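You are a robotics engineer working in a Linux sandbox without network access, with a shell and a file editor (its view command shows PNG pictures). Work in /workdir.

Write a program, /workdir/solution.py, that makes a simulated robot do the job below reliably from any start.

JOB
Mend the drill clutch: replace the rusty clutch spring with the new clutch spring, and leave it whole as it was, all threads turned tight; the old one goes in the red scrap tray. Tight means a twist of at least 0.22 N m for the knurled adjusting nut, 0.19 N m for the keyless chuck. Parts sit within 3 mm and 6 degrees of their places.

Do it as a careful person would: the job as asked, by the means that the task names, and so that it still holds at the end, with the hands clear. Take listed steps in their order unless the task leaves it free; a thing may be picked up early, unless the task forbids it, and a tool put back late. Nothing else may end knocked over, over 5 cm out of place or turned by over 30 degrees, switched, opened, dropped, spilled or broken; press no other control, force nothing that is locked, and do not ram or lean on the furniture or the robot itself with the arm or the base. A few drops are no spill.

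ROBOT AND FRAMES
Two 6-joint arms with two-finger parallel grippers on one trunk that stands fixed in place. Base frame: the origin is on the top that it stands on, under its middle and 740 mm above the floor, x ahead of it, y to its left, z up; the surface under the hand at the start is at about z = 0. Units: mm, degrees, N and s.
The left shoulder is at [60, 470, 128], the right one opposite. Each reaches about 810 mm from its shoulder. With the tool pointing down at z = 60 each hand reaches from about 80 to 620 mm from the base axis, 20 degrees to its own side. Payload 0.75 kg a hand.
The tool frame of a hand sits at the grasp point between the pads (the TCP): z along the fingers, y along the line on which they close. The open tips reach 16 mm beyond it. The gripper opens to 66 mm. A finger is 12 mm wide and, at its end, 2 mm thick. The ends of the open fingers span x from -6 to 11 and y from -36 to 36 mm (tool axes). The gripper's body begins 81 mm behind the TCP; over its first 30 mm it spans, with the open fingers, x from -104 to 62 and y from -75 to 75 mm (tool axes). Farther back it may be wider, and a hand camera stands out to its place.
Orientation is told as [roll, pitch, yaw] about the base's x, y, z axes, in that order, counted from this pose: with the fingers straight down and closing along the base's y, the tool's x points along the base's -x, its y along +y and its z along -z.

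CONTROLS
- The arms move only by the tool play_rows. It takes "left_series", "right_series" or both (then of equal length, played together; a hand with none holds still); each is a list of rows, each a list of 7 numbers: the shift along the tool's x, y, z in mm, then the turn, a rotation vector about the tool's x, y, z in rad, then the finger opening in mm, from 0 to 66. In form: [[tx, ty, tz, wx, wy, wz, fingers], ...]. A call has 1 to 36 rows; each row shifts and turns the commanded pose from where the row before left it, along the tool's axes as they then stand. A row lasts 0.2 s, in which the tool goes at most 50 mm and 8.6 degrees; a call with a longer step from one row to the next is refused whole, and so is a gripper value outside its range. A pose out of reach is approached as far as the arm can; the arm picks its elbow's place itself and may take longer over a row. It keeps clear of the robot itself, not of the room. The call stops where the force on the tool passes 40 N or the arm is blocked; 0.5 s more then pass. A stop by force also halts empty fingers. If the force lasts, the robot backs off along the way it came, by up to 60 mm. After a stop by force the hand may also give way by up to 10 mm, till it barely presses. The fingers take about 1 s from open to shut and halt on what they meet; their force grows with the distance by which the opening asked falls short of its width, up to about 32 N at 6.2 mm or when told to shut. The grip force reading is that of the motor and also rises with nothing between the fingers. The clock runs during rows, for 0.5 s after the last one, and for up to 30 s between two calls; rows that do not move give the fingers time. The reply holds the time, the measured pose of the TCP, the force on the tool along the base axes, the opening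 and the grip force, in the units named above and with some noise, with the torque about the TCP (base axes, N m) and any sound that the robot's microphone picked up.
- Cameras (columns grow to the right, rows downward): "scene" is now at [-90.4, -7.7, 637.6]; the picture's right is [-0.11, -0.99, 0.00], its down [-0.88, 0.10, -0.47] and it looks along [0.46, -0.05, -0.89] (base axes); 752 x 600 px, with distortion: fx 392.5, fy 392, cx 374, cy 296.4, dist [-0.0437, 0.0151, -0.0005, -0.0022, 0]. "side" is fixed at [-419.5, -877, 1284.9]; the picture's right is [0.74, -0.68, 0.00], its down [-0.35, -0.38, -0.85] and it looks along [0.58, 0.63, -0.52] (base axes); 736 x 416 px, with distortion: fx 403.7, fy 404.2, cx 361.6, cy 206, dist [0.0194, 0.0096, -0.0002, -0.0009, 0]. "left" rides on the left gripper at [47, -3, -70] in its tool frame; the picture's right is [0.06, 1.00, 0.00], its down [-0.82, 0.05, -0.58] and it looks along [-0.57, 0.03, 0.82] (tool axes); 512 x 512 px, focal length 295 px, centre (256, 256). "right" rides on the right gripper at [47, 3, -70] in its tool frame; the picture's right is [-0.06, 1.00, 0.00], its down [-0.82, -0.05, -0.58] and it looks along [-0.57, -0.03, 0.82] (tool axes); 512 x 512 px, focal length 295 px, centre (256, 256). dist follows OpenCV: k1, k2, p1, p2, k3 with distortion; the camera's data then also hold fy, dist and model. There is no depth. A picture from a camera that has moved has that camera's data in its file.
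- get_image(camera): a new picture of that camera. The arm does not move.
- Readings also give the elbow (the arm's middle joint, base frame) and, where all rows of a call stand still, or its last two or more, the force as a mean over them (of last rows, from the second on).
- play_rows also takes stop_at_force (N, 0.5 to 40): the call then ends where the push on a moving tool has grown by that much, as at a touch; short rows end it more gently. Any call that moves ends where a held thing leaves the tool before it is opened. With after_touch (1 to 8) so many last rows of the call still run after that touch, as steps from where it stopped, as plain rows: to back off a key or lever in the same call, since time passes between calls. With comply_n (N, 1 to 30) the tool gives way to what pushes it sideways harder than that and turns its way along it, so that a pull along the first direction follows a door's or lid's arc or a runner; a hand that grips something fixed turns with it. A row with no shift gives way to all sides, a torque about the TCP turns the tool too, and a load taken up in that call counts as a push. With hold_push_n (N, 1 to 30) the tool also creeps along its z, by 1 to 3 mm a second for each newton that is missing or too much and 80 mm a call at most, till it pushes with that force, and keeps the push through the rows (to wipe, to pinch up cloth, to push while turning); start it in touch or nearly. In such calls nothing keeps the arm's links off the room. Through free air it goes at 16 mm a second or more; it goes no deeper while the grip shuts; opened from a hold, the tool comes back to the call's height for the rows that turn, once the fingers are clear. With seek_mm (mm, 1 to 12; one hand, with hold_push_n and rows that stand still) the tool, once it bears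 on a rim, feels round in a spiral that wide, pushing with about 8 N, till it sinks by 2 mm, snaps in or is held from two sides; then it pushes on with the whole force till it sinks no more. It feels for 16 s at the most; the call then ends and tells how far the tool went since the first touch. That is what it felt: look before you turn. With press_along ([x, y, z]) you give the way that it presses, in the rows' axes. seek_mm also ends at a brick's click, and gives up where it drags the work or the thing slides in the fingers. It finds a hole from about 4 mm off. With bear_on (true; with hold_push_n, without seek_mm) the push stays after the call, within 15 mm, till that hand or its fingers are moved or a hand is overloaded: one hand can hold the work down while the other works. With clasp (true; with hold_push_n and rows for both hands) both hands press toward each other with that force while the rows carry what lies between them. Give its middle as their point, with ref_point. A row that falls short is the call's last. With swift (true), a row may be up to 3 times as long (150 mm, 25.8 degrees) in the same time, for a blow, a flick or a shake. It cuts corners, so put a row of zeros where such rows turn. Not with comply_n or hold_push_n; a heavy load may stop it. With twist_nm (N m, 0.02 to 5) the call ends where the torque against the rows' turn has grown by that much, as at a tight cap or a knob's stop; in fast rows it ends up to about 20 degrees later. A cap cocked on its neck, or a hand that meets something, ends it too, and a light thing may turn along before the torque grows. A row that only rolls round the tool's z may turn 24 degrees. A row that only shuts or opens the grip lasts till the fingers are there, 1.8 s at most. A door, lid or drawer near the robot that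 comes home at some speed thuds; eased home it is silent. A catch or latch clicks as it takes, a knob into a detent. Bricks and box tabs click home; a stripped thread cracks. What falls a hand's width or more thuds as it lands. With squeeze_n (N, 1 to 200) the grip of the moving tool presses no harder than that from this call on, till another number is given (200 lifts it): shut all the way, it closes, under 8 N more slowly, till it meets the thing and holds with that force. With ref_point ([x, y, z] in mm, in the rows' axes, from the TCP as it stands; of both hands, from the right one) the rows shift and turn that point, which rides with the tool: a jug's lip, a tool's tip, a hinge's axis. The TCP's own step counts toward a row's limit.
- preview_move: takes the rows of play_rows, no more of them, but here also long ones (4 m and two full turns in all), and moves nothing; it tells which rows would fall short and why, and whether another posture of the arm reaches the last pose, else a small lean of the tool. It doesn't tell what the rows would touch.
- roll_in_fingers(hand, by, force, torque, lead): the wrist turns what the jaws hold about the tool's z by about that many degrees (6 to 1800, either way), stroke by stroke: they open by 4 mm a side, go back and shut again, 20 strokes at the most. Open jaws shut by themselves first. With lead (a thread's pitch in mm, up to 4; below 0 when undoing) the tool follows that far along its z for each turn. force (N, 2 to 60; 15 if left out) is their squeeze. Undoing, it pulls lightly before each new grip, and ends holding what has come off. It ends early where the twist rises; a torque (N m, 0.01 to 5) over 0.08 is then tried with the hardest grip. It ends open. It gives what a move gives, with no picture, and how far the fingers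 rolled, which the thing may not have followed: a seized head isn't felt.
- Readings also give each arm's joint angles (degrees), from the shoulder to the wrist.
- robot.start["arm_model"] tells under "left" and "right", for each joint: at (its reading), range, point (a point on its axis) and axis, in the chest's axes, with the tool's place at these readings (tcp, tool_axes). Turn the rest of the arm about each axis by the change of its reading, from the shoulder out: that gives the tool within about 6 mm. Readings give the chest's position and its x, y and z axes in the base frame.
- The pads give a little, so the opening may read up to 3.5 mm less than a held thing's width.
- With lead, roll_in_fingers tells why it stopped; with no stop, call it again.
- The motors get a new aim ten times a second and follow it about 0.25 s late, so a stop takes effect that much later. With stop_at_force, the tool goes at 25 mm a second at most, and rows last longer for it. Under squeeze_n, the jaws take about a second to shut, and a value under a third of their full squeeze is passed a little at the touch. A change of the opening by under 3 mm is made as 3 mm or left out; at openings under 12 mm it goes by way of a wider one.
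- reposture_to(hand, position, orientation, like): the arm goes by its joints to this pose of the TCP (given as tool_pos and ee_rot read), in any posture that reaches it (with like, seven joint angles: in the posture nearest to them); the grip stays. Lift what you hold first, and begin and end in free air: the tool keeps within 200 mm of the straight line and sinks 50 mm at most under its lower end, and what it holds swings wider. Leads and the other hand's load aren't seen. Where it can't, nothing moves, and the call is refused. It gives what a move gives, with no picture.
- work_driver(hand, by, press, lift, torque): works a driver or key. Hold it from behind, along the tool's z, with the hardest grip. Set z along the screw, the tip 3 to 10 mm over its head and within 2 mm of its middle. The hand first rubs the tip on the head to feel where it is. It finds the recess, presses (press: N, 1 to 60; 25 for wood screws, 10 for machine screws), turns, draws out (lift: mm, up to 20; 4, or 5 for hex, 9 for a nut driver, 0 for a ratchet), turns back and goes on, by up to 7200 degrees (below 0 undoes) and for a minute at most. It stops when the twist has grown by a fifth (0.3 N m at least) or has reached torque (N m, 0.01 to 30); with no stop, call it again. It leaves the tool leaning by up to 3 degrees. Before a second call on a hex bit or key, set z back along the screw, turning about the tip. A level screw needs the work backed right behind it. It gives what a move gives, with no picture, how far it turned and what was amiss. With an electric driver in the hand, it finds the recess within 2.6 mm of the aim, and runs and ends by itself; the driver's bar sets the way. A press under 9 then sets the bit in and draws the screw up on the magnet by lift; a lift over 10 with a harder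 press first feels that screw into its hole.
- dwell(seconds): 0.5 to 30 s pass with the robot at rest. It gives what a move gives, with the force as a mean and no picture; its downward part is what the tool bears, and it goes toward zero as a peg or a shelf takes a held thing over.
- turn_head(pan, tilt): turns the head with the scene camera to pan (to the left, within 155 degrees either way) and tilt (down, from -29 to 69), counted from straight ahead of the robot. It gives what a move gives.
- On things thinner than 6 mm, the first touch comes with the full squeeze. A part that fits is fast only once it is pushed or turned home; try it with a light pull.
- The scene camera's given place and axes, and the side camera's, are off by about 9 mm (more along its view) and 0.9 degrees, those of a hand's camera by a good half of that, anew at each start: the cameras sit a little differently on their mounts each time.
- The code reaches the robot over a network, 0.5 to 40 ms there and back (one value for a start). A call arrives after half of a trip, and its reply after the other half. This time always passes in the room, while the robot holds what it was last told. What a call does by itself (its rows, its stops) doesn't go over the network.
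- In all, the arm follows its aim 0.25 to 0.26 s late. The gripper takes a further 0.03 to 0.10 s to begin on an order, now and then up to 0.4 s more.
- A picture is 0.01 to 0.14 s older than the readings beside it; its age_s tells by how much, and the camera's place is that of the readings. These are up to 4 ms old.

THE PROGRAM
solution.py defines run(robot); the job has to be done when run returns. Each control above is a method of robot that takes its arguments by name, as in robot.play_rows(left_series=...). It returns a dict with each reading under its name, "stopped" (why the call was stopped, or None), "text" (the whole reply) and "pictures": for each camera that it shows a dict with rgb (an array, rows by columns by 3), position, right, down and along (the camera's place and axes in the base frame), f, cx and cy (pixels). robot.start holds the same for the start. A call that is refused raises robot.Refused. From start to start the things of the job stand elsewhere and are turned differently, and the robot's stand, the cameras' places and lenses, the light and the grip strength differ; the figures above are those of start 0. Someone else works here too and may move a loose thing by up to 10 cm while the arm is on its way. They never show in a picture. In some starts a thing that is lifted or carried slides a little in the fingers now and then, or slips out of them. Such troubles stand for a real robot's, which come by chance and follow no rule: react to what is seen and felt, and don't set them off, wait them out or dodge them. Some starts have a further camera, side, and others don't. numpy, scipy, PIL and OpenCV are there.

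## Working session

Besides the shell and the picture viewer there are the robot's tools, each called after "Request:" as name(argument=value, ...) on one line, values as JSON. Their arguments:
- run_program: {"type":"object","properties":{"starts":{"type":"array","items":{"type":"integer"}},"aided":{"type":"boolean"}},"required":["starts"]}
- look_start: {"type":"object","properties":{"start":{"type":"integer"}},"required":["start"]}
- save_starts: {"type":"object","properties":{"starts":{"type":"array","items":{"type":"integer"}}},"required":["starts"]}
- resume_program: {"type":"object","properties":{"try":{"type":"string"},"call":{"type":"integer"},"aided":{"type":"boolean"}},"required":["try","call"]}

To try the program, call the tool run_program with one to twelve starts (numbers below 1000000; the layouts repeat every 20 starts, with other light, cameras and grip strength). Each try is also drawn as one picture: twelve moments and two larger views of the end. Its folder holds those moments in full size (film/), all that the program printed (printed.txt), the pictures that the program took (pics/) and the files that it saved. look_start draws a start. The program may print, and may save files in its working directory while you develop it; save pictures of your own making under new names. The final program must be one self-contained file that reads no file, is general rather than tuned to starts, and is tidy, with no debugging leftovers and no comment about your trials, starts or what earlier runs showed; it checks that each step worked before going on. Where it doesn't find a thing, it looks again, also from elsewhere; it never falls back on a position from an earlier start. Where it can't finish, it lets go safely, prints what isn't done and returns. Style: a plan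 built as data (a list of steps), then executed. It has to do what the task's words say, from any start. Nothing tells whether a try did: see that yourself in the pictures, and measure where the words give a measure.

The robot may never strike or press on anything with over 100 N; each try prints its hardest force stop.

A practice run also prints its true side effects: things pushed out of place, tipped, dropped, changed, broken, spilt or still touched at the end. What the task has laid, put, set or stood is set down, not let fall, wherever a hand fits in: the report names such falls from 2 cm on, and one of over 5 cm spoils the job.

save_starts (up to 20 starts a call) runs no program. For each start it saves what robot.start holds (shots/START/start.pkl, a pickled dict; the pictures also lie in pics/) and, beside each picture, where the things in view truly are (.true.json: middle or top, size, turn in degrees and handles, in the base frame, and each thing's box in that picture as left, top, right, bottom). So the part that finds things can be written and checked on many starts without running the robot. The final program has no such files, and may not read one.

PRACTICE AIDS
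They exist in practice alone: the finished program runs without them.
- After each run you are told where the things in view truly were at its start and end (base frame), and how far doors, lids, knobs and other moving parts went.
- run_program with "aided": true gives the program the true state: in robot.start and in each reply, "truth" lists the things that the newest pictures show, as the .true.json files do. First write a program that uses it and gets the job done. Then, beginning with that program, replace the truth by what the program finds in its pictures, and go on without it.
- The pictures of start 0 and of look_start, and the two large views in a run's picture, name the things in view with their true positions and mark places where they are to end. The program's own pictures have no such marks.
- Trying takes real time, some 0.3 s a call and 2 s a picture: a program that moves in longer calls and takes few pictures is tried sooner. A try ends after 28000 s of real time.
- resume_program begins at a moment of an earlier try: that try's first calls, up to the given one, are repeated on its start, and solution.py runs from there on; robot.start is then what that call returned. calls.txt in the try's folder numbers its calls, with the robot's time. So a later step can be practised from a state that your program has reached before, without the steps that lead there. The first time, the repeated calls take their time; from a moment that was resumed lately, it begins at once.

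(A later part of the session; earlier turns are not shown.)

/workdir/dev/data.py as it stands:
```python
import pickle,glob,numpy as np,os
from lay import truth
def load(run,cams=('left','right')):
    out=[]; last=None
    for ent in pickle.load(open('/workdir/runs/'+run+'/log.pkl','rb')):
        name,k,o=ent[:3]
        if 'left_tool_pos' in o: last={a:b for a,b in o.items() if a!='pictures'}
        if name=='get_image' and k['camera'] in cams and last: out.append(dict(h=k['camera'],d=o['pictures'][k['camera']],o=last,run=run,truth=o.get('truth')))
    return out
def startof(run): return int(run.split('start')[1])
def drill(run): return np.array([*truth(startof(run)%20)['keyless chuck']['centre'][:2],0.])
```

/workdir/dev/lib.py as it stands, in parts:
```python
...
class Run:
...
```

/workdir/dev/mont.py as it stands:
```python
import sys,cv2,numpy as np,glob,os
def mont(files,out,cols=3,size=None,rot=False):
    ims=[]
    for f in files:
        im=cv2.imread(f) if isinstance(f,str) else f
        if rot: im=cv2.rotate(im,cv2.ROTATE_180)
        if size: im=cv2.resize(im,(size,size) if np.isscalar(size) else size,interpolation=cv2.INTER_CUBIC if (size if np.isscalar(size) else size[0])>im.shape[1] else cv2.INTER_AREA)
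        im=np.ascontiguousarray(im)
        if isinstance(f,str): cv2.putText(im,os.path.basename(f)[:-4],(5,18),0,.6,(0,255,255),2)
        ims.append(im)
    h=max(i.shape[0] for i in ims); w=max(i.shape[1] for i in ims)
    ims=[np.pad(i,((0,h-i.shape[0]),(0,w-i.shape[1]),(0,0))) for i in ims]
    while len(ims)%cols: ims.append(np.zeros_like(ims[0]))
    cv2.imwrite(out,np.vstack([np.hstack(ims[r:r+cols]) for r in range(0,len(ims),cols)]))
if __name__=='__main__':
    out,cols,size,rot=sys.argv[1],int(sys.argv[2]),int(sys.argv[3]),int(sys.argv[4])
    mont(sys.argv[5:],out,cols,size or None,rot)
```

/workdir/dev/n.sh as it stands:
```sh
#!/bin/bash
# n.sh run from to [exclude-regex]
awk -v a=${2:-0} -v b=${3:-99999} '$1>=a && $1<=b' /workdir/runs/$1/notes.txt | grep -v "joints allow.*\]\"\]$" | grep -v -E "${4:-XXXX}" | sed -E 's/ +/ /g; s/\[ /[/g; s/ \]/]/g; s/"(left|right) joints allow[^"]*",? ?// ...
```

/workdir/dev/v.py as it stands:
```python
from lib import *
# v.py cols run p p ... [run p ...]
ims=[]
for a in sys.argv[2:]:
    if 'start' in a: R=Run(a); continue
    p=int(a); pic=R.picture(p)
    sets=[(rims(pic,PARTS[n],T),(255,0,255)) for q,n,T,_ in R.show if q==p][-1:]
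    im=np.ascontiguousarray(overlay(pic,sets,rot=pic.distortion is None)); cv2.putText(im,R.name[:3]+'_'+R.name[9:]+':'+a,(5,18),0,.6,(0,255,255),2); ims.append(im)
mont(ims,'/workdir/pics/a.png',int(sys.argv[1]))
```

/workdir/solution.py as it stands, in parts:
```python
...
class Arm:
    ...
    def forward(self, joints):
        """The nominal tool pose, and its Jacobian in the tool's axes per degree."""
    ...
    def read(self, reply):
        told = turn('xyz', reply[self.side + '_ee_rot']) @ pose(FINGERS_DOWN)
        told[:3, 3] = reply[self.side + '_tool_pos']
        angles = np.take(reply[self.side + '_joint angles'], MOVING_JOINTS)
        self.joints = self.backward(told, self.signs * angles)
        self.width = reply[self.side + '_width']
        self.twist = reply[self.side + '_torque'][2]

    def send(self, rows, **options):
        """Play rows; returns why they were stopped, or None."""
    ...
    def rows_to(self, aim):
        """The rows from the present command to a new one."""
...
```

```bash
cd /workdir; W=160 dev/n.sh 022_start0 511 713 "move|drill |TRUTH|fingers" | awk 'NR<22 || NR%12==0' | head -50; echo; W=160 dev/n.sh 022_start0 500 713 | grep "TRUTH keyless" | awk 'NR<12 || NR%10==0'
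```

```text
 511.6 c344 p63 match chuck 0.47 [228. -4.5 179.] [227.1 -6. 178.]
 511.6 c344 p63 ===== screw the chuck tight
 513.5 c347 p64 match chuck 0.45 [228. -4.5 179.] [227.3 -5.9 177.3]
 518.3 c351 p64 roll right 160.00 159.20 [227.5 -5.2 192.9] [0. -0. 0.1 -0. -0.2 0.8] w 62.10 T 0.01
 525.0 c353 p64 roll right -160.00 -159.70 [228.2 -4.3 191.3] [0.1 0. -0.2 -0.3 0.3 -0.3] w 41.20 T 0.05
 529.9 c355 p64 roll right 160.00 159.40 [229.3 -3.8 193.1] [0.1 -0. 0.3 0. 0.1 0.6] w 62.10 T 0.00
 535.8 c358 p64 roll right -160.00 -159.40 [228. -5.1 190.9] [0.1 0.2 -0.2 -0. 0.3 -0.6] w 40.70 T 0.01
 540.9 c360 p64 roll right 160.00 159.50 [228.2 -4. 193.1] [0. 0.4 -0.2 -0. 0.4 0.5] w 61.60 T 0.01
 544.5 c363 p64 TEXT ['stopped in row 5 (right hand): the torque grew by the amount asked; the commanded pose is now the measured one']
 544.5 c363 p64 roll right -160.00 110.40 [225.8 -4.3 186.8] [0. 0. 0. 0. 0. 0.] w 40.70 T -0.06 stopped in row 5 (right hand): the torque grew by the amount as
 547.5 c366 p64 roll right 160.00 159.80 [228.7 -4.3 186.7] [0.1 -0.2 0. -0.1 0.1 0.2] w 61.60 T 0.00
 551.5 c370 p64 roll right 154.90 155.60 [227.6 -5.1 185.1] [0. -0.2 -0.3 -0. 0.2 -0.7] w 40.70 T 0.03
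 552.5 c371 p64 roll right 149.90 150.60 [227.5 -5.1 185.1] [0. -0.1 -0.4 0. 0.4 -0.7] w 40.70 T 0.08
 553.4 c372 p64 roll right 144.90 145.40 [227.5 -5. 185.1] [0. -0.1 -0.4 -0. 0.3 -0.5] w 40.70 T 0.08
 554.4 c373 p64 roll right 139.90 140.40 [227.4 -4.9 185.1] [0. -0.1 -0.4 -0. 0.3 -0.5] w 40.70 T 0.06
 555.3 c374 p64 roll right 134.90 135.30 [227.4 -4.9 185.] [0. -0.2 -0.3 -0. 0.2 -0.4] w 40.70 T 0.08
 556.2 c375 p64 roll right 129.90 130.40 [227.4 -4.8 185.] [-0. -0.1 -0.4 0. 0.3 -0.5] w 40.70 T 0.06
 557.2 c376 p64 roll right 124.90 125.50 [227.4 -4.8 185.] [0. -0.1 -0.4 -0. 0.3 -0.6] w 40.70 T 0.10
 558.1 c377 p64 roll right 119.90 120.30 [227.4 -4.7 185.] [0. -0.2 -0.2 -0. 0.2 -0.4] w 40.70 T 0.03
 559.0 c378 p64 roll right 114.90 115.40 [227.4 -4.5 185.4] [-0. -0.2 -0.2 0. 0.2 -0.5] w 40.70 T 0.08
 560.0 c379 p64 roll right 109.90 110.60 [227.4 -4.5 185.4] [-0. -0.2 -0.1 0.1 0.2 -0.7] w 40.70 T 0.06
 562.8 c382 p64 roll right 94.90 95.40 [227.5 -4.3 185.3] [-0. -0.3 0. 0. 0.1 -0.5] w 40.70 T 0.03
 574.0 c394 p64 roll right 34.90 35.40 [228.1 -3.9 185.2] [0. -0.2 -0.2 -0.1 0.4 -0.5] w 40.70 T 0.01
 585.5 c406 p64 roll right -25.10 -24.60 [228.5 -4. 184.9] [0.1 -0.2 -0.3 -0.1 0.5 -0.5] w 40.70 T 0.06
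 596.7 c418 p64 roll right -85.10 -84.60 [228.7 -4.4 184.5] [0.1 -0.2 -0.3 -0.1 0.5 -0.5] w 40.70 T 0.01
 608.0 c430 p64 roll right -145.10 -144.60 [228.2 -5.2 184.4] [0.1 -0.3 -0.1 -0.1 0.1 -0.5] w 40.70 T 0.05
 625.8 c445 p64 roll right 129.90 130.60 [225.9 -5.1 186.] [-0.2 -0. -0.3 0.1 0.1 -0.7] w 40.70 T 0.04
 637.0 c457 p64 roll right 69.90 70.80 [226.6 -2.8 186.2] [-0.2 -0.4 0.3 0. 0.2 -0.9] w 40.70 T 0.09
 648.3 c469 p64 roll right 9.90 10.60 [228.6 -2.3 185.9] [0. -0.4 0.2 -0.1 0.5 -0.7] w 40.70 T 0.08
 659.5 c481 p64 roll right -50.10 -49.40 [230.1 -3.8 185.8] [0.2 -0.5 0.4 -0. 0.1 -0.7] w 40.70 T 0.02
 670.6 c493 p64 roll right -110.10 -109.50 [229.7 -6.1 185.4] [0.2 -0.3 0.1 0.1 -0.1 -0.6] w 40.70 T 0.05
 681.9 c505 p64 roll right -170.10 -169.60 [227.3 -6.6 185.2] [0.1 -0.1 -0.3 -0.2 -0.1 -0.5] w 40.70 T 0.10
 699.8 c520 p64 roll right 104.90 105.60 [226. -4.1 187.6] [-0.2 0.1 -0.2 0. 0.3 -0.7] w 41.20 T 0.09
 712.3 c533 p65 match chuck 0.46 [228. -4.5 174.] [227.5 -5.7 172.2]

 503.3 c332 p60 TRUTH keyless chuck [226.0, 4.0, 229.0] [196.0, 261.0] tilt 2 yaw -90.00
 504.5 c334 p61 TRUTH keyless chuck [230.0, 4.0, 224.0] [192.0, 256.0] tilt 1 yaw -91.00
 505.2 c335 p61 TRUTH keyless chuck [231.0, 3.0, 223.0] [191.0, 255.0] tilt 1 yaw -91.00
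 506.0 c336 p61 TRUTH keyless chuck [231.0, 2.0, 224.0] [192.0, 255.0] tilt 1 yaw -90.00
 506.7 c337 p61 TRUTH keyless chuck [229.0, 1.0, 223.0] [191.0, 256.0] tilt 1 yaw -90.00
 507.9 c339 p62 TRUTH keyless chuck [230.0, 2.0, 224.0] [192.0, 256.0] tilt 1 yaw -90.00
 508.6 c340 p62 TRUTH keyless chuck [230.0, 1.0, 224.0] [192.0, 256.0] tilt 1 yaw -90.00
 510.0 c341 p62 TRUTH keyless chuck [230.0, 0.0, 211.0] [179.0, 242.0] tilt 0 yaw -90.00
 525.0 c353 p64 TRUTH keyless chuck [230.0, 0.0, 210.0] [178.0, 241.0] tilt 0 yaw -50.00
 535.8 c358 p64 TRUTH keyless chuck [230.0, 0.0, 209.0] [177.0, 240.0] tilt 0 yaw -10.00
 544.5 c363 p64 TRUTH keyless chuck [230.0, 0.0, 208.0] [177.0, 240.0] tilt 0 yaw -59.00
```

```bash
cd /workdir; cat > dev/fr.py <<'EOF'
# replay runs with their own code, collecting command/response data
import sys,pickle,numpy as np,cv2,os
class Replay:
    class Refused(Exception): pass
    def __init__(s,start,log): s.start=start; s.log=log; s.i=0
    def __getattr__(s,name):
        def f(**k):
            if s.i>=min(len(s.log),750): raise SystemExit
            n,kk,o=s.log[s.i]; s.i+=1
            if n!=name: print('diverged',s.i,n,name); raise SystemExit
            if 'pictures' in o: o=dict(o,pictures={c:dict(d,rgb=cv2.imdecode(d['rgb'],1)) for c,d in o['pictures'].items()})
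            return o
        return f
for name in sys.argv[1:]:
    src=open('/workdir/runs/%s/solution.py'%name).read().split('# ---- dev harness')[0]
    g={'note':lambda *a:None,'__name__':'__main__'}; exec(compile(src,'s','exec'),g)
    d=pickle.load(open('/workdir/runs/%s/log.pkl'%name,'rb')); R=Replay(d[0],d[1]); out=[]
    A=g['Arm']; send=A.send; rows_to=A.rows_to; aims=[]
    def rt(self,aim): aims.append(aim.copy()); return rows_to(self,aim)
    def sd(self,rows,**o):
        before=self.joints.copy(); aim=self.aim.copy(); goal=self.goal.copy(); path=list(aims); aims.clear()
        r=send(self,rows,**o)
        out.append(dict(side=self.side,call=R.i,by=sys._getframe(1).f_code.co_name,top=[sys._getframe(k).f_code.co_name for k in (2,3)],push=sys._getframe(1).f_locals.get('push',0),before=before,after=self.joints.copy(),aim=aim,goal=goal,path=path,rows=len(rows),stop=r,part=self.part and self.part.name,width=self.width,opening=self.opening,sag=self.sag.copy(),far=np.linalg.norm((self.forward(self.joints)[0][:3,3]-self.shoulder)[:2]),force=R.log[R.i-1][2][self.side+'_force']))
        return r
    A.send=sd; A.rows_to=rt
    try: g['run'](R)
    except SystemExit: pass
    pickle.dump(out,open('/workdir/dev/fr_%s.pkl'%name,'wb')); print(name,len(out))
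EOF
(python3 dev/fr.py 022_start0 022_start1 022_start13 & python3 dev/fr.py 022_start6 022_start8 022_start18; wait) 2>&1 | grep -v -E "Setback|new spring|Could|Not done"
```

```text
022_start0 464
022_start1 301
022_start13 123
022_start6 633
022_start8 320
022_start18 707
```

```bash
cd /workdir; W=210 dev/n.sh 022_start13 200 300 "drill " | head -70
```

```text
 201.5 c116 p14 TRUTH knurled adjusting nut [280.0, 0.0, 173.0] [167.0, 179.0] tilt 0 yaw 19.00
 201.5 c116 p14 roll right 160.00 159.90 [259.5 -24.4 166.9] [-0.2 0.1 -0.5 0.1 0.2 0.1] w 38.60 T -0.05
 203.0 c117 p14 fingers 59.60 59.60 [258.9 -24.9 167.]
 207.0 c118 p14 roll right -160.00 -159.30 [259.7 -23.8 171.8] [-0.1 0.4 -0.2 -0.1 -0.1 -0.7] w 59.60 T -0.06
 207.7 c119 p14 move right 1 [262.6 -24.5 165.1] miss [1.7 -0.5 -4.] [0.2 -0.4 -0.1 -0. 0.1 -0.3]
 208.4 c120 p14 move right 1 [260.6 -24.4 171.9] miss [-0.3 -0.4 2.7] [-0.1 0.5 -0.3 0.1 0.2 -0.1]
 209.5 c121 p14 fingers 0 38.80 [260.9 -25.3 171.9]
 213.4 c122 p14 TRUTH knurled adjusting nut [280.0, 0.0, 174.0] [168.0, 180.0] tilt 1 yaw -24.00
 213.4 c122 p14 roll right 160.00 160.10 [259.8 -23.8 172.8] [-0.1 0.3 -0.1 0. 0.1 -0.1] w 38.80 T 0.00
 214.8 c123 p14 TRUTH knurled adjusting nut [280.0, 0.0, 174.0] [168.0, 180.0] tilt 0 yaw -24.00
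 214.8 c123 p14 move right 4 [259.3 -24.5 178.2] miss [-0.5 -0.7 -3.6] [-0. -0.3 -0.2 -0. -0.1 -0.1]
 216.1 c124 p14 TRUTH knurled adjusting nut [280.0, -1.0, 191.0] [185.0, 197.0] tilt 0 yaw -24.00
 216.1 c124 p14 move right 4 [259.9 -24.4 190.3] miss [-1.1 -1.4 -4.7] [-0. 0.4 -1.6 -0.1 0.6 -0.2]
 216.1 c124 p14 ===== set the nut aside
 216.1 c124 p14 best grip [310. -390. 2.5] 45 34.85
 218.3 c125 p14 TEXT ['heard: thud', 'stopped in row 3 (right hand): the held thing left the tool; the commanded pose is now the measured one']
 218.3 c125 p14 TRUTH knurled adjusting nut [464.0, -85.0, 15.0] [6.0, 25.0] tilt 172 yaw 13.00
 218.3 c125 p14 move right 33 [286.6 -64.1 190.5] miss [-23.4 325.9 145.5] [0. 0. 0. 0. 0. 0.] stopped in row 3 (right hand): the held thing left the tool; the commanded pose is now the measured one
 218.3 c125 p14 MISHAP the right arm was stopped: stopped in row 3 (right hand): the held thing left the tool; the commanded pose is now the measured one
 219.8 c126 p14 TRUTH knurled adjusting nut [461.0, -84.0, 12.0] [-1.0, 25.0] tilt 162 yaw 12.00
 219.8 c126 p14 fingers 59.60 59.40 [286.1 -64.2 195.6]
 220.8 c127 p14 fingers 66.00 66.00 [286.3 -64.4 195.6]
 221.5 c128 p14 fingers 66.00 66.00 [286.3 -64.4 195.6]
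 227.1 c130 p14 move right 22 [258.5 -114.1 202.9] miss [0.2 -0.5 -0.1] [0.1 -0.5 0.7 -0.1 -0.9 0.1]
 227.1 c131 p15 spot adjusting nut 0.58 [222.6 -77.1 2.]
 229.2 c132 p15 move right 7 [224.8 -174.9 287.9] miss [0.8 -0.3 -2.1] [0.1 -0.5 0.3 0.1 -0.5 -0.]
 229.2 c133 p16 spot adjusting nut 0.60 [171.6 3.9 2.]
 231.4 c134 p16 move right 7 [111.7 -62.5 289.6] miss [-3.6 -0.3 -0.4] [-0.5 -0.5 0.7 0. -0.9 0.2]
 231.4 c135 p17 spot adjusting nut 0.60 [-1.4 88.9 2.]
 234.7 c136 p17 move right 12 [376.7 -212.3 288.6] miss [1. -1.1 -1.4] [0.1 -0.7 0.9 0.3 -0.9 0.]
 234.7 c137 p18 spot adjusting nut 0.91 [444.1 -109.1 2.]
 234.7 c137 p18 match adjusting nut 0.75 [444.1 -109.1 0.] [443.3 -107.3 0.]
 234.7 c137 p18 tray scrap tray 0.85 [271.5 -223.5] -2.00
 234.7 c137 p18 tray spares tray 0.44 [263.5 -34.5] 143.00
 234.7 c137 p18 best grip [443.3 -107.3 2.5] 0 3.66
 239.1 c138 p18 TEXT ['stopped in row 16 (right hand): the force on the tool passed its limit at 40 N (the readings are from after the stop); the commanded pose is now the measured one']
 239.1 c138 p18 move right 16 [444.7 -106.7 60.6] miss [-0.7 -1.5 23.6] [0. 0. 0. 0. 0. 0.] stopped in row 16 (right hand): the force on the tool passed its limit at 40 N (the readings are from after the stop);
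 239.1 c138 p18 MISHAP the right arm was stopped: stopped in row 16 (right hand): the force on the tool passed its limit at 40 N (the readings are from after the stop); the commanded pose is now the measured on
 239.8 c139 p18 fingers 66.00 66.00 [444.6 -106.8 60.6]
 242.6 c141 p18 move right 8 [399.4 -146.4 202.2] miss [-2.7 0.3 -0.8] [-0.2 0. -0.2 -0. -0.3 0.3]
 242.6 c142 p19 spot adjusting nut 0.94 [444.3 -106.3 2.]
 242.6 c142 p19 match adjusting nut 0.74 [444.3 -106.3 0.] [443.5 -107.4 0.]
 242.6 c142 p19 tray scrap tray 0.52 [292.5 -238.] 126.00
 242.6 c142 p19 tray spares tray 0.41 [246. 62.5] -6.00
 242.6 c142 p19 best grip [443.5 -107.4 2.5] 0 3.72
 245.9 c143 p19 TEXT ['stopped in row 10 (right hand): the force on the tool passed its limit at 40 N (the readings are from after the stop); the commanded pose is now the measured one']
 245.9 c143 p19 move right 10 [452. -114.3 41.8] miss [6.3 -9. 4.8] [0. 0. 0. 0. 0. 0.] stopped in row 10 (right hand): the force on the tool passed its limit at 40 N (the readings are from after the stop); the
 245.9 c143 p19 MISHAP the right arm was stopped: stopped in row 10 (right hand): the force on the tool passed its limit at 40 N (the readings are from after the stop); the commanded pose is now the measured on
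 246.7 c144 p19 fingers 66.00 65.80 [451.9 -114.4 42.2]
 249.8 c146 p19 move right 9 [402.3 -145.7 200.4] miss [-0.1 1.2 -2.6] [-0.1 -0.9 1.1 0. -0.9 -0.]
 249.8 c147 p20 spot adjusting nut 0.95 [445.5 -108.4 2.]
 249.8 c147 p20 match adjusting nut 0.75 [445.5 -108.4 0.] [443. -106.7 -0.]
 249.8 c147 p20 tray scrap tray 0.51 [283.5 -206.5] -146.00
 249.8 c147 p20 tray spares tray 0.39 [252.3 69.8] -6.00
 249.8 c147 p20 best grip [443. -106.7 2.5] 0 3.59
 253.1 c148 p20 TEXT ['stopped in row 10 (right hand): the force on the tool passed its limit at 40 N (the readings are from after the stop); the commanded pose is now the measured one']
 253.1 c148 p20 move right 10 [451.9 -113.1 44.2] miss [6.7 -8.5 7.2] [0. 0. 0. 0. 0. 0.] stopped in row 10 (right hand): the force on the tool passed its limit at 40 N (the readings are from after the stop); t
 253.1 c148 p20 MISHAP the right arm was stopped: stopped in row 10 (right hand): the force on the tool passed its limit at 40 N (the readings are from after the stop); the commanded pose is now the measured on
```

```bash
cd /workdir; cd dev; python3 v.py 3 022_start13 13 14 15 18 19 20; cd ..; python3 - <<'EOF'
import sys; sys.path.insert(0,'dev')
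from lib import *
R=Run('022_start13')
for i in range(118,128):
    n,k,o=R.log[i]
    print(i+1,n,len(k.get('right_series',[])),{a:b for a,b in k.items() if 'series' not in a},o.get('right_width'),o.get('right_grip_force'),o.get('right_force'),o.get('right_tool_pos'))
print(np.array(R.log[124][1]['right_series'])[:5])
for t in R.log[124][2]['truth']: print(t)
EOF
```

```text
119 play_rows 1 {} 59.6 0.0 [-1.2, -2.9, 0.6] [283.3, -2.9, 183.6]
120 play_rows 1 {} 59.6 0.0 [6.2, 13.9, 2.7] [281.2, -3.0, 190.3]
121 play_rows 1 {'squeeze_n': 40} 38.8 30.1 [7.1, 13.9, 1.2] [281.5, -3.9, 190.4]
122 play_rows 17 {} 38.8 30.1 [-1.4, -3.6, 0.5] [280.4, -2.4, 191.3]
123 play_rows 4 {} 38.8 29.6 [-7.3, -15.9, -7.0] [280.0, -3.0, 196.7]
124 play_rows 4 {} 38.6 30.3 [-8.4, -16.7, -8.6] [279.6, -4.1, 213.6]
125 play_rows 33 {} 0.0 23.5 [-2.1, -3.9, -1.7] [306.0, -43.4, 213.5]
126 play_rows 1 {} 59.4 0.1 [-3.3, -5.8, -3.5] [306.6, -42.9, 213.8]
127 play_rows 1 {} 66.0 0.1 [-3.3, -3.9, -2.5] [306.8, -43.1, 213.8]
128 play_rows 1 {} 66.0 0.1 [-3.8, -3.4, -2.6] [306.8, -43.1, 213.8]
[[-4.42 18.04 -4.01  0.    0.01  0.11  0.  ]
 [-4.63 18.64 -2.84  0.    0.01  0.11  0.  ]
 [-0.49 16.74  0.14 -0.   -0.    0.11  0.  ]
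 [ 0.18 16.83  0.63 -0.   -0.    0.11  0.  ]
 [ 1.72 16.26  0.2  -0.   -0.    0.11  0.  ]]
{'name': 'clutch spring', 'centre': [202.0, 156.0, 12.0], 'size': [32.0, 32.0, 16.0], 'yaw': -93.0, 'tilt': 0, 'foot_top_z': [4.0, 20.0]}
{'name': 'knurled adjusting nut', 'centre': [464.0, -85.0, 15.0], 'size': [40.0, 40.0, 12.0], 'yaw': 13.0, 'tilt': 172, 'foot_top_z': [6.0, 25.0]}
{'name': 'clutch collar', 'centre': [447.0, -247.0, 20.0], 'size': [53.0, 53.0, 39.0], 'yaw': -128.0, 'tilt': 0, 'foot_top_z': [0.0, 39.0]}
{'name': 'keyless chuck', 'centre': [131.0, -148.0, 32.0], 'size': [42.0, 42.0, 63.0], 'yaw': -89.0, 'tilt': 0, 'foot_top_z': [0.0, 63.0]}
{'name': 'rusty clutch spring', 'centre': [280.0, 0.0, 148.0], 'size': [32.0, 32.0, 16.0], 'yaw': -90.0, 'tilt': 0, 'foot_top_z': [140.0, 156.0]}
{'name': 'red scrap tray', 'top': [290.0, -200.0, 4.0], 'size': [122.0, 102.0], 'yaw': -90.0}
{'name': 'scrap tray', 'centre': [290.0, -200.0, 13.0], 'size': [130.0, 110.0, 25.0], 'yaw': -90.0, 'tilt': 0, 'foot_top_z': [0.0, 25.0]}
{'name': 'spares tray', 'centre': [202.0, 156.0, 6.0], 'size': [110.0, 90.0, 12.0], 'yaw': -93.0, 'tilt': 0, 'foot_top_z': [0.0, 12.0]}
{'name': 'leaflet', 'centre': [499.0, 336.0, 133.0], 'size': [420.0, 193.0, 265.0], 'yaw': -100.0, 'tilt': 0, 'foot_top_z': [0.0, 265.0]}
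```

View /workdir/pics/a.png

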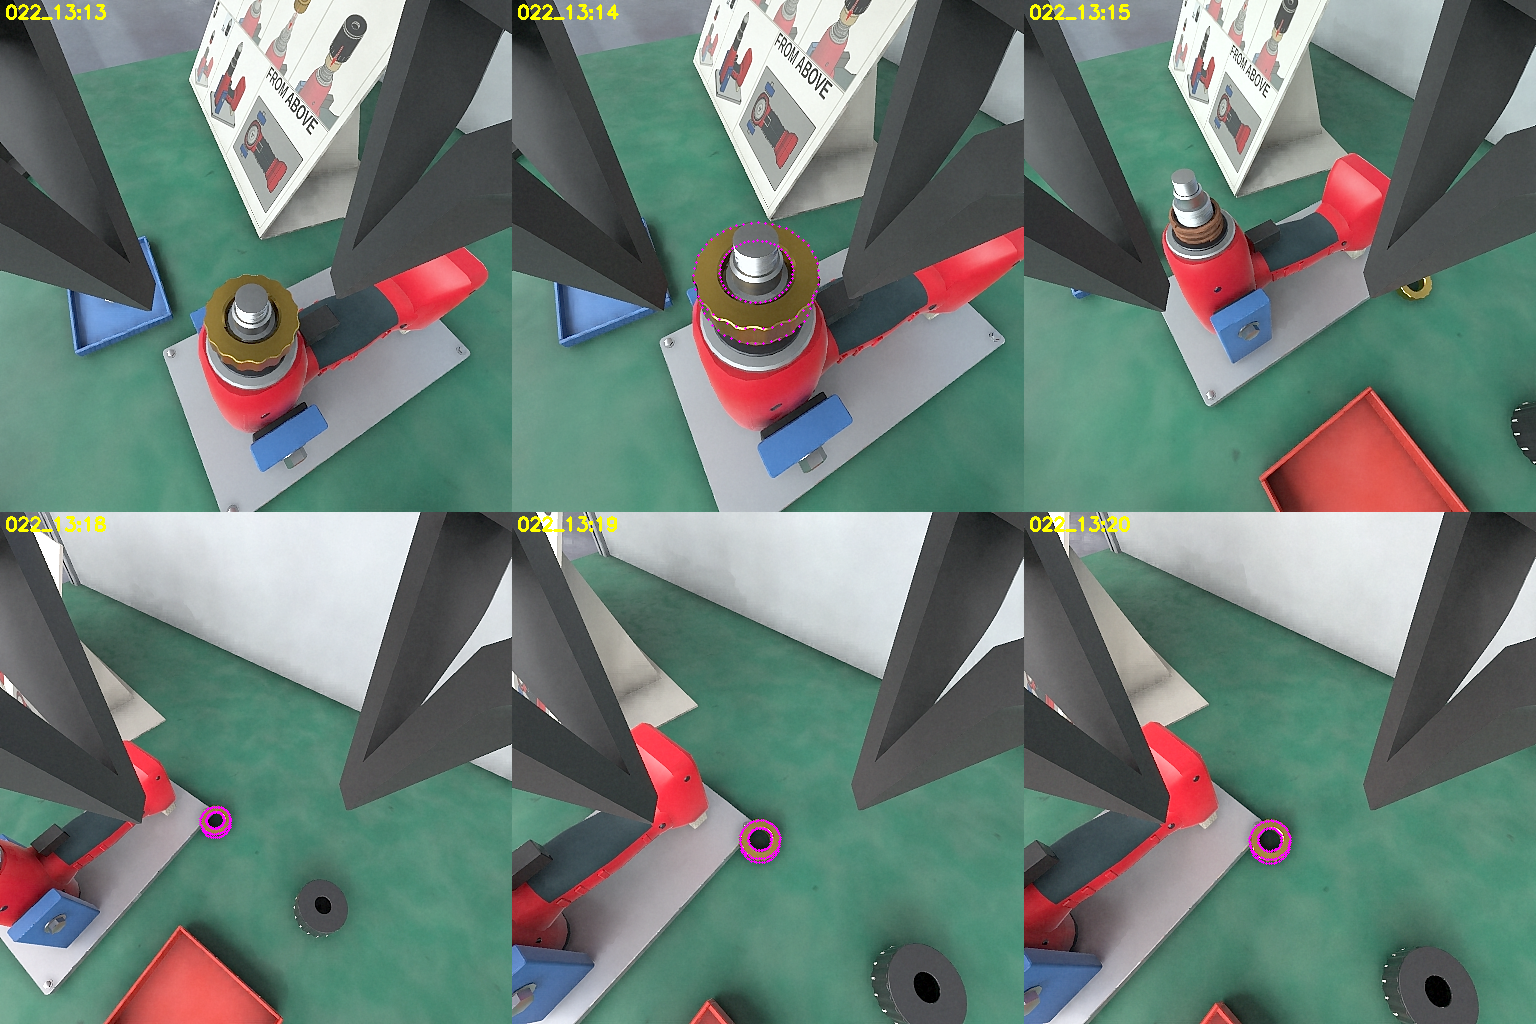

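View /workdir/runs/022_start13/film.png

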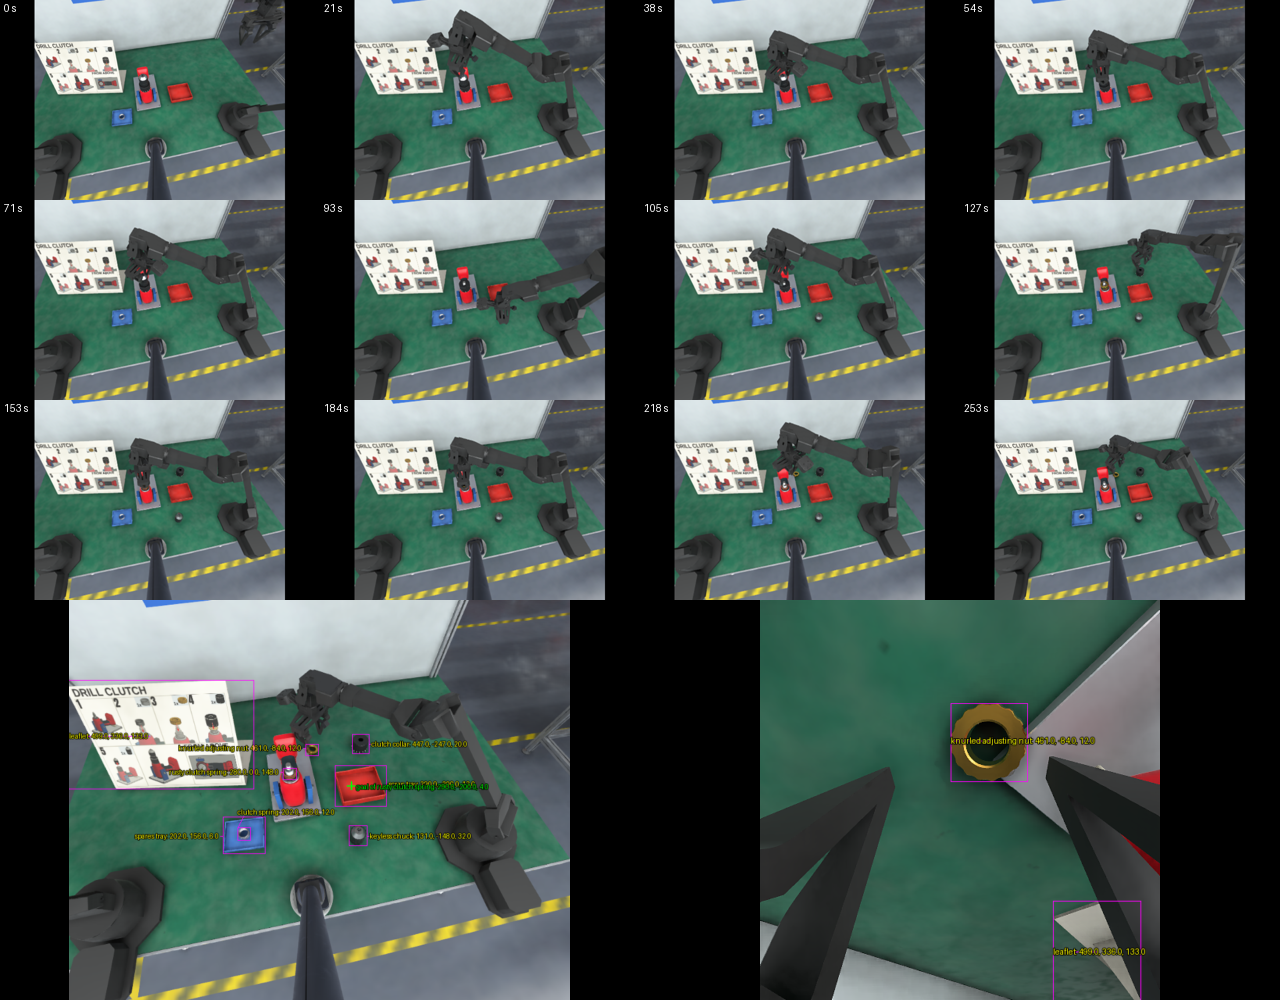

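```bash
cd /workdir; grep -h " hold " runs/022_*/notes.txt | sed -E 's/ +/ /g; s/\[ /[/g; s/ \]/]/g' | awk '{$1="";$2="";print}' | cut -c1-90 | sort -k3,4 -s | awk '{k=$3; if(n[k]++<400) print}' | awk 'NR%3==0' | head -70
```

```text
  p41 hold adjusting nut 0.62 [2.2 0. 18.7] change [0.8 0. -1.1] -2.14
  p15 hold adjusting nut 0.69 [0.4 0. 18.5] change [0.8 0. -1.3] -0.80
  p38 hold adjusting nut 0.65 [1.9 0. 18.8] change [0.8 0. -1.] -1.20
  p37 hold adjusting nut 0.63 [3.6 -0. 17.6] change [-0.6 -0. 0.7] 0.69
  p41 hold adjusting nut 0.67 [2.9 -0. 19.1] change [0.4 -0. -0.4] -0.73
  p15 hold adjusting nut 0.69 [1.7 0. 18.9] change [-0. 0. -2.3] -1.21
  p43 hold adjusting nut 0.64 [3.1 -0.2 18.4] change [-0.9 -0.2 1.] 1.90
  p61 hold chuck 0.46 [3.3 0. 31.1] change [0. 0. 0.] -0.00
  p57 hold chuck 0.49 [1.8 0. 29.] change [0.3 0. 0.4] -0.66
  p7 hold chuck 0.50 [-0. -0. 28.8] change [0.5 -0. 3.9] -1.54
  p62 hold chuck 0.51 [2.3 0. 29.4] change [0. 0. -0.] 0.00
  p55 hold chuck 0.52 [1.4 0.2 29.4] change [1.5 0.2 0.6] -2.00
  p7 hold chuck 0.54 [1.3 0.3 29.8] change [-0.5 0.3 0.7] -1.33
  p53 hold collar 0.60 [4.6 0.2 22.] change [0. 0.2 0.3] -0.59
  p11 hold collar 0.61 [4. 0.2 23.9] change [-0.1 0.2 -2.7] -0.63
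  p52 hold collar 0.62 [3.2 0.2 21.7] change [-0.6 0.2 -0.] 0.70
  p47 hold collar 0.64 [2.7 0.3 21.3] change [-0.1 0.3 0.] 0.62
  p11 hold collar 0.64 [2.5 0. 23.9] change [0.1 0. -1.3] -0.00
  p46 hold collar 0.66 [2.6 0.3 21.3] change [-0.1 0.3 -0.] -0.05
  p34 hold new spring 0.60 [2.6 0.1 20.2] change [0.4 0.1 -0.6] -0.73
  p29 hold new spring 0.57 [-0.1 -0.1 20.6] change [1.1 -0.1 -1.1] -2.05
  p29 hold new spring 0.60 [3.8 0.3 22.3] change [-0.3 0.3 1.] -2.67
  p34 hold new spring 0.60 [4.1 0.2 23.2] change [-0.2 0.2 0.3] 0.63
  p33 hold new spring 0.63 [1.5 0.6 28.1] change [6.8 0.6 -7.9] 4.76
  p19 hold rusty spring 0.51 [2.1 0.1 22.4] change [1. 0.1 -1.7] -3.41
  p19 hold rusty spring 0.51 [1.6 0.3 22.7] change [1.4 0.3 -2.3] -3.39
  p19 hold rusty spring 0.51 [2.6 -0. 23.8] change [1. -0. -3.3] -2.59
  p21 hold rusty spring 0.45 [0.8 -0.2 35.7] change [12. -0.2 -4.6] 6.45
  p24 hold rusty spring 0.51 [0.6 0.3 20.3] change [2.4 0.3 -3.5] -6.78
  p19 hold rusty spring 0.50 [3.1 0.3 23.9] change [1.1 0.3 -2.] -2.63
```

```bash
cd /workdir; cat > dev/an15.py <<'EOF'
import pickle,glob,numpy as np
np.set_printoptions(precision=2,suppress=True,linewidth=200)
for f in sorted(glob.glob('/workdir/dev/fr_022*.pkl')):
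    D=pickle.load(open(f,'rb'))
    for side in 'left','right':
        E=[d for d in D if d['side']==side and d['by']=='move' and not d['stop'] and not d['push'] and len(d['path'])>0]
        if len(E)<30: continue
        print(f[-15:],side,len(E))
        for j in range(5):
            s=''
            for kind in 'single','multi':
                for sg in 1,-1:
                    v=[]
                    for d in E:
                        if (len(d['path'])==1)!=(kind=='single'): continue
                        if not 430<d['far']<600: continue
                        m=d['after'][j]-d['before'][j] if kind=='single' else d['path'][-1][j]-d['path'][-2][j]
                        if m*sg>0.05: v.append(d['aim'][j]-d['after'][j])
                    s+=' | %s %+d n%2d %5.2f±%.2f'%(kind,sg,len(v),np.mean(v) if v else 0,np.std(v) if v else 0)
            print('   j%d'%j,s)
EOF
python3 dev/an15.py
```

```text
_022_start0.pkl right 123
   j0  | single +1 n13  0.02±0.13 | single -1 n12 -0.33±0.08 | multi +1 n 4 -0.37±0.09 | multi -1 n 2 -0.08±0.05
   j1  | single +1 n20 -0.24±0.52 | single -1 n25 -1.71±0.53 | multi +1 n14 -0.34±0.60 | multi -1 n 3 -1.82±0.17
   j2  | single +1 n39 -0.03±0.48 | single -1 n13 -0.86±0.46 | multi +1 n 4 -0.05±0.26 | multi -1 n13 -0.82±0.85
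   j3  | single +1 n17  0.14±0.12 | single -1 n17 -0.06±0.14 | multi +1 n 1  0.27±0.00 | multi -1 n 1 -0.11±0.00
   j4  | single +1 n22 -0.03±0.28 | single -1 n30 -0.18±0.28 | multi +1 n13 -0.02±0.51 | multi -1 n 4 -0.14±0.21
_022_start1.pkl right 107
   j0  | single +1 n 6  0.11±0.14 | single -1 n 9 -0.34±0.12 | multi +1 n 3 -0.13±0.09 | multi -1 n 5 -0.12±0.19
   j1  | single +1 n14 -0.29±0.52 | single -1 n10 -1.47±0.43 | multi +1 n16 -0.25±0.30 | multi -1 n 7 -1.83±0.50
   j2  | single +1 n14 -0.04±0.45 | single -1 n12 -0.86±0.47 | multi +1 n12  0.07±0.38 | multi -1 n11 -0.80±0.77
   j3  | single +1 n10  0.18±0.14 | single -1 n 8  0.03±0.09 | multi +1 n 0  0.00±0.00 | multi -1 n 1  0.04±0.00
   j4  | single +1 n16  0.14±0.28 | single -1 n12 -0.21±0.22 | multi +1 n12  0.25±0.52 | multi -1 n11 -0.12±0.20
022_start13.pkl right 55
   j0  | single +1 n 3  0.23±0.02 | single -1 n 6 -0.03±0.07 | multi +1 n 3  0.02±0.14 | multi -1 n 3  0.04±0.06
   j1  | single +1 n11 -0.00±0.20 | single -1 n14 -1.49±0.66 | multi +1 n13 -0.05±0.62 | multi -1 n 6 -1.81±0.30
   j2  | single +1 n15 -0.88±0.51 | single -1 n12 -0.64±0.59 | multi +1 n 9 -0.30±0.37 | multi -1 n11 -1.52±0.82
   j3  | single +1 n 9  0.18±0.10 | single -1 n10  0.01±0.05 | multi +1 n 1  0.12±0.00 | multi -1 n 1 -0.07±0.00
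   j4  | single +1 n10  0.04±0.30 | single -1 n14  0.25±0.42 | multi +1 n13  0.51±0.50 | multi -1 n 7 -0.03±0.25
022_start18.pkl left 97
   j0  | single +1 n 0  0.00±0.00 | single -1 n 0  0.00±0.00 | multi +1 n 2  0.11±0.15 | multi -1 n 1  0.15±0.00
   j1  | single +1 n 0  0.00±0.00 | single -1 n 0  0.00±0.00 | multi +1 n 4 -0.06±0.58 | multi -1 n 1 -1.94±0.00
   j2  | single +1 n 0  0.00±0.00 | single -1 n 0  0.00±0.00 | multi +1 n 0  0.00±0.00 | multi -1 n 5 -1.56±1.02
   j3  | single +1 n 0  0.00±0.00 | single -1 n 0  0.00±0.00 | multi +1 n 1  0.16±0.00 | multi -1 n 1 -0.18±0.00
   j4  | single +1 n 0  0.00±0.00 | single -1 n 0  0.00±0.00 | multi +1 n 4  0.40±0.50 | multi -1 n 0  0.00±0.00
_022_start6.pkl left 124
   j0  | single +1 n12  0.19±0.09 | single -1 n20 -0.13±0.10 | multi +1 n 1  0.13±0.00 | multi -1 n 3 -0.16±0.20
   j1  | single +1 n21 -0.76±0.67 | single -1 n32 -2.17±0.43 | multi +1 n11 -0.52±0.68 | multi -1 n 3 -2.40±0.44
   j2  | single +1 n43  0.16±0.82 | single -1 n25  0.00±0.94 | multi +1 n 3  0.25±0.27 | multi -1 n10 -0.42±1.12
   j3  | single +1 n27  0.19±0.14 | single -1 n27  0.01±0.10 | multi +1 n 1  0.26±0.00 | multi -1 n 4  0.02±0.06
   j4  | single +1 n26 -0.35±0.57 | single -1 n39 -0.21±0.51 | multi +1 n10 -0.04±0.66 | multi -1 n 4 -0.46±0.28
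_022_start6.pkl right 43
   j0  | single +1 n 1  0.12±0.00 | single -1 n 1 -0.39±0.00 | multi +1 n 0  0.00±0.00 | multi -1 n 4 -0.27±0.19
   j1  | single +1 n 1 -0.59±0.00 | single -1 n 7 -1.84±0.18 | multi +1 n 5 -0.52±0.19 | multi -1 n 2 -1.74±0.10
   j2  | single +1 n 7 -0.02±0.52 | single -1 n 1 -0.95±0.00 | multi +1 n 4 -0.04±0.12 | multi -1 n 3 -0.64±0.45
   j3  | single +1 n 4  0.22±0.04 | single -1 n 4  0.07±0.12 | multi +1 n 0  0.00±0.00 | multi -1 n 0  0.00±0.00
   j4  | single +1 n 5  0.11±0.23 | single -1 n 6 -0.19±0.41 | multi +1 n 3  0.12±0.37 | multi -1 n 4 -0.15±0.18
_022_start8.pkl right 110
   j0  | single +1 n 3  0.26±0.05 | single -1 n 4 -0.02±0.04 | multi +1 n 5  0.23±0.12 | multi -1 n 3  0.04±0.11
   j1  | single +1 n 6 -0.09±0.20 | single -1 n 6 -1.69±0.17 | multi +1 n10 -0.14±0.19 | multi -1 n 5 -1.65±0.16
   j2  | single +1 n 7  0.03±0.20 | single -1 n 5 -0.69±0.39 | multi +1 n10  0.10±0.28 | multi -1 n 5 -0.82±0.12
   j3  | single +1 n 5  0.17±0.15 | single -1 n 5  0.05±0.05 | multi +1 n 3  0.05±0.03 | multi -1 n 1  0.01±0.00
   j4  | single +1 n 2  0.05±0.43 | single -1 n 9 -0.32±0.27 | multi +1 n 5  0.27±0.08 | multi -1 n10 -0.33±0.21
```

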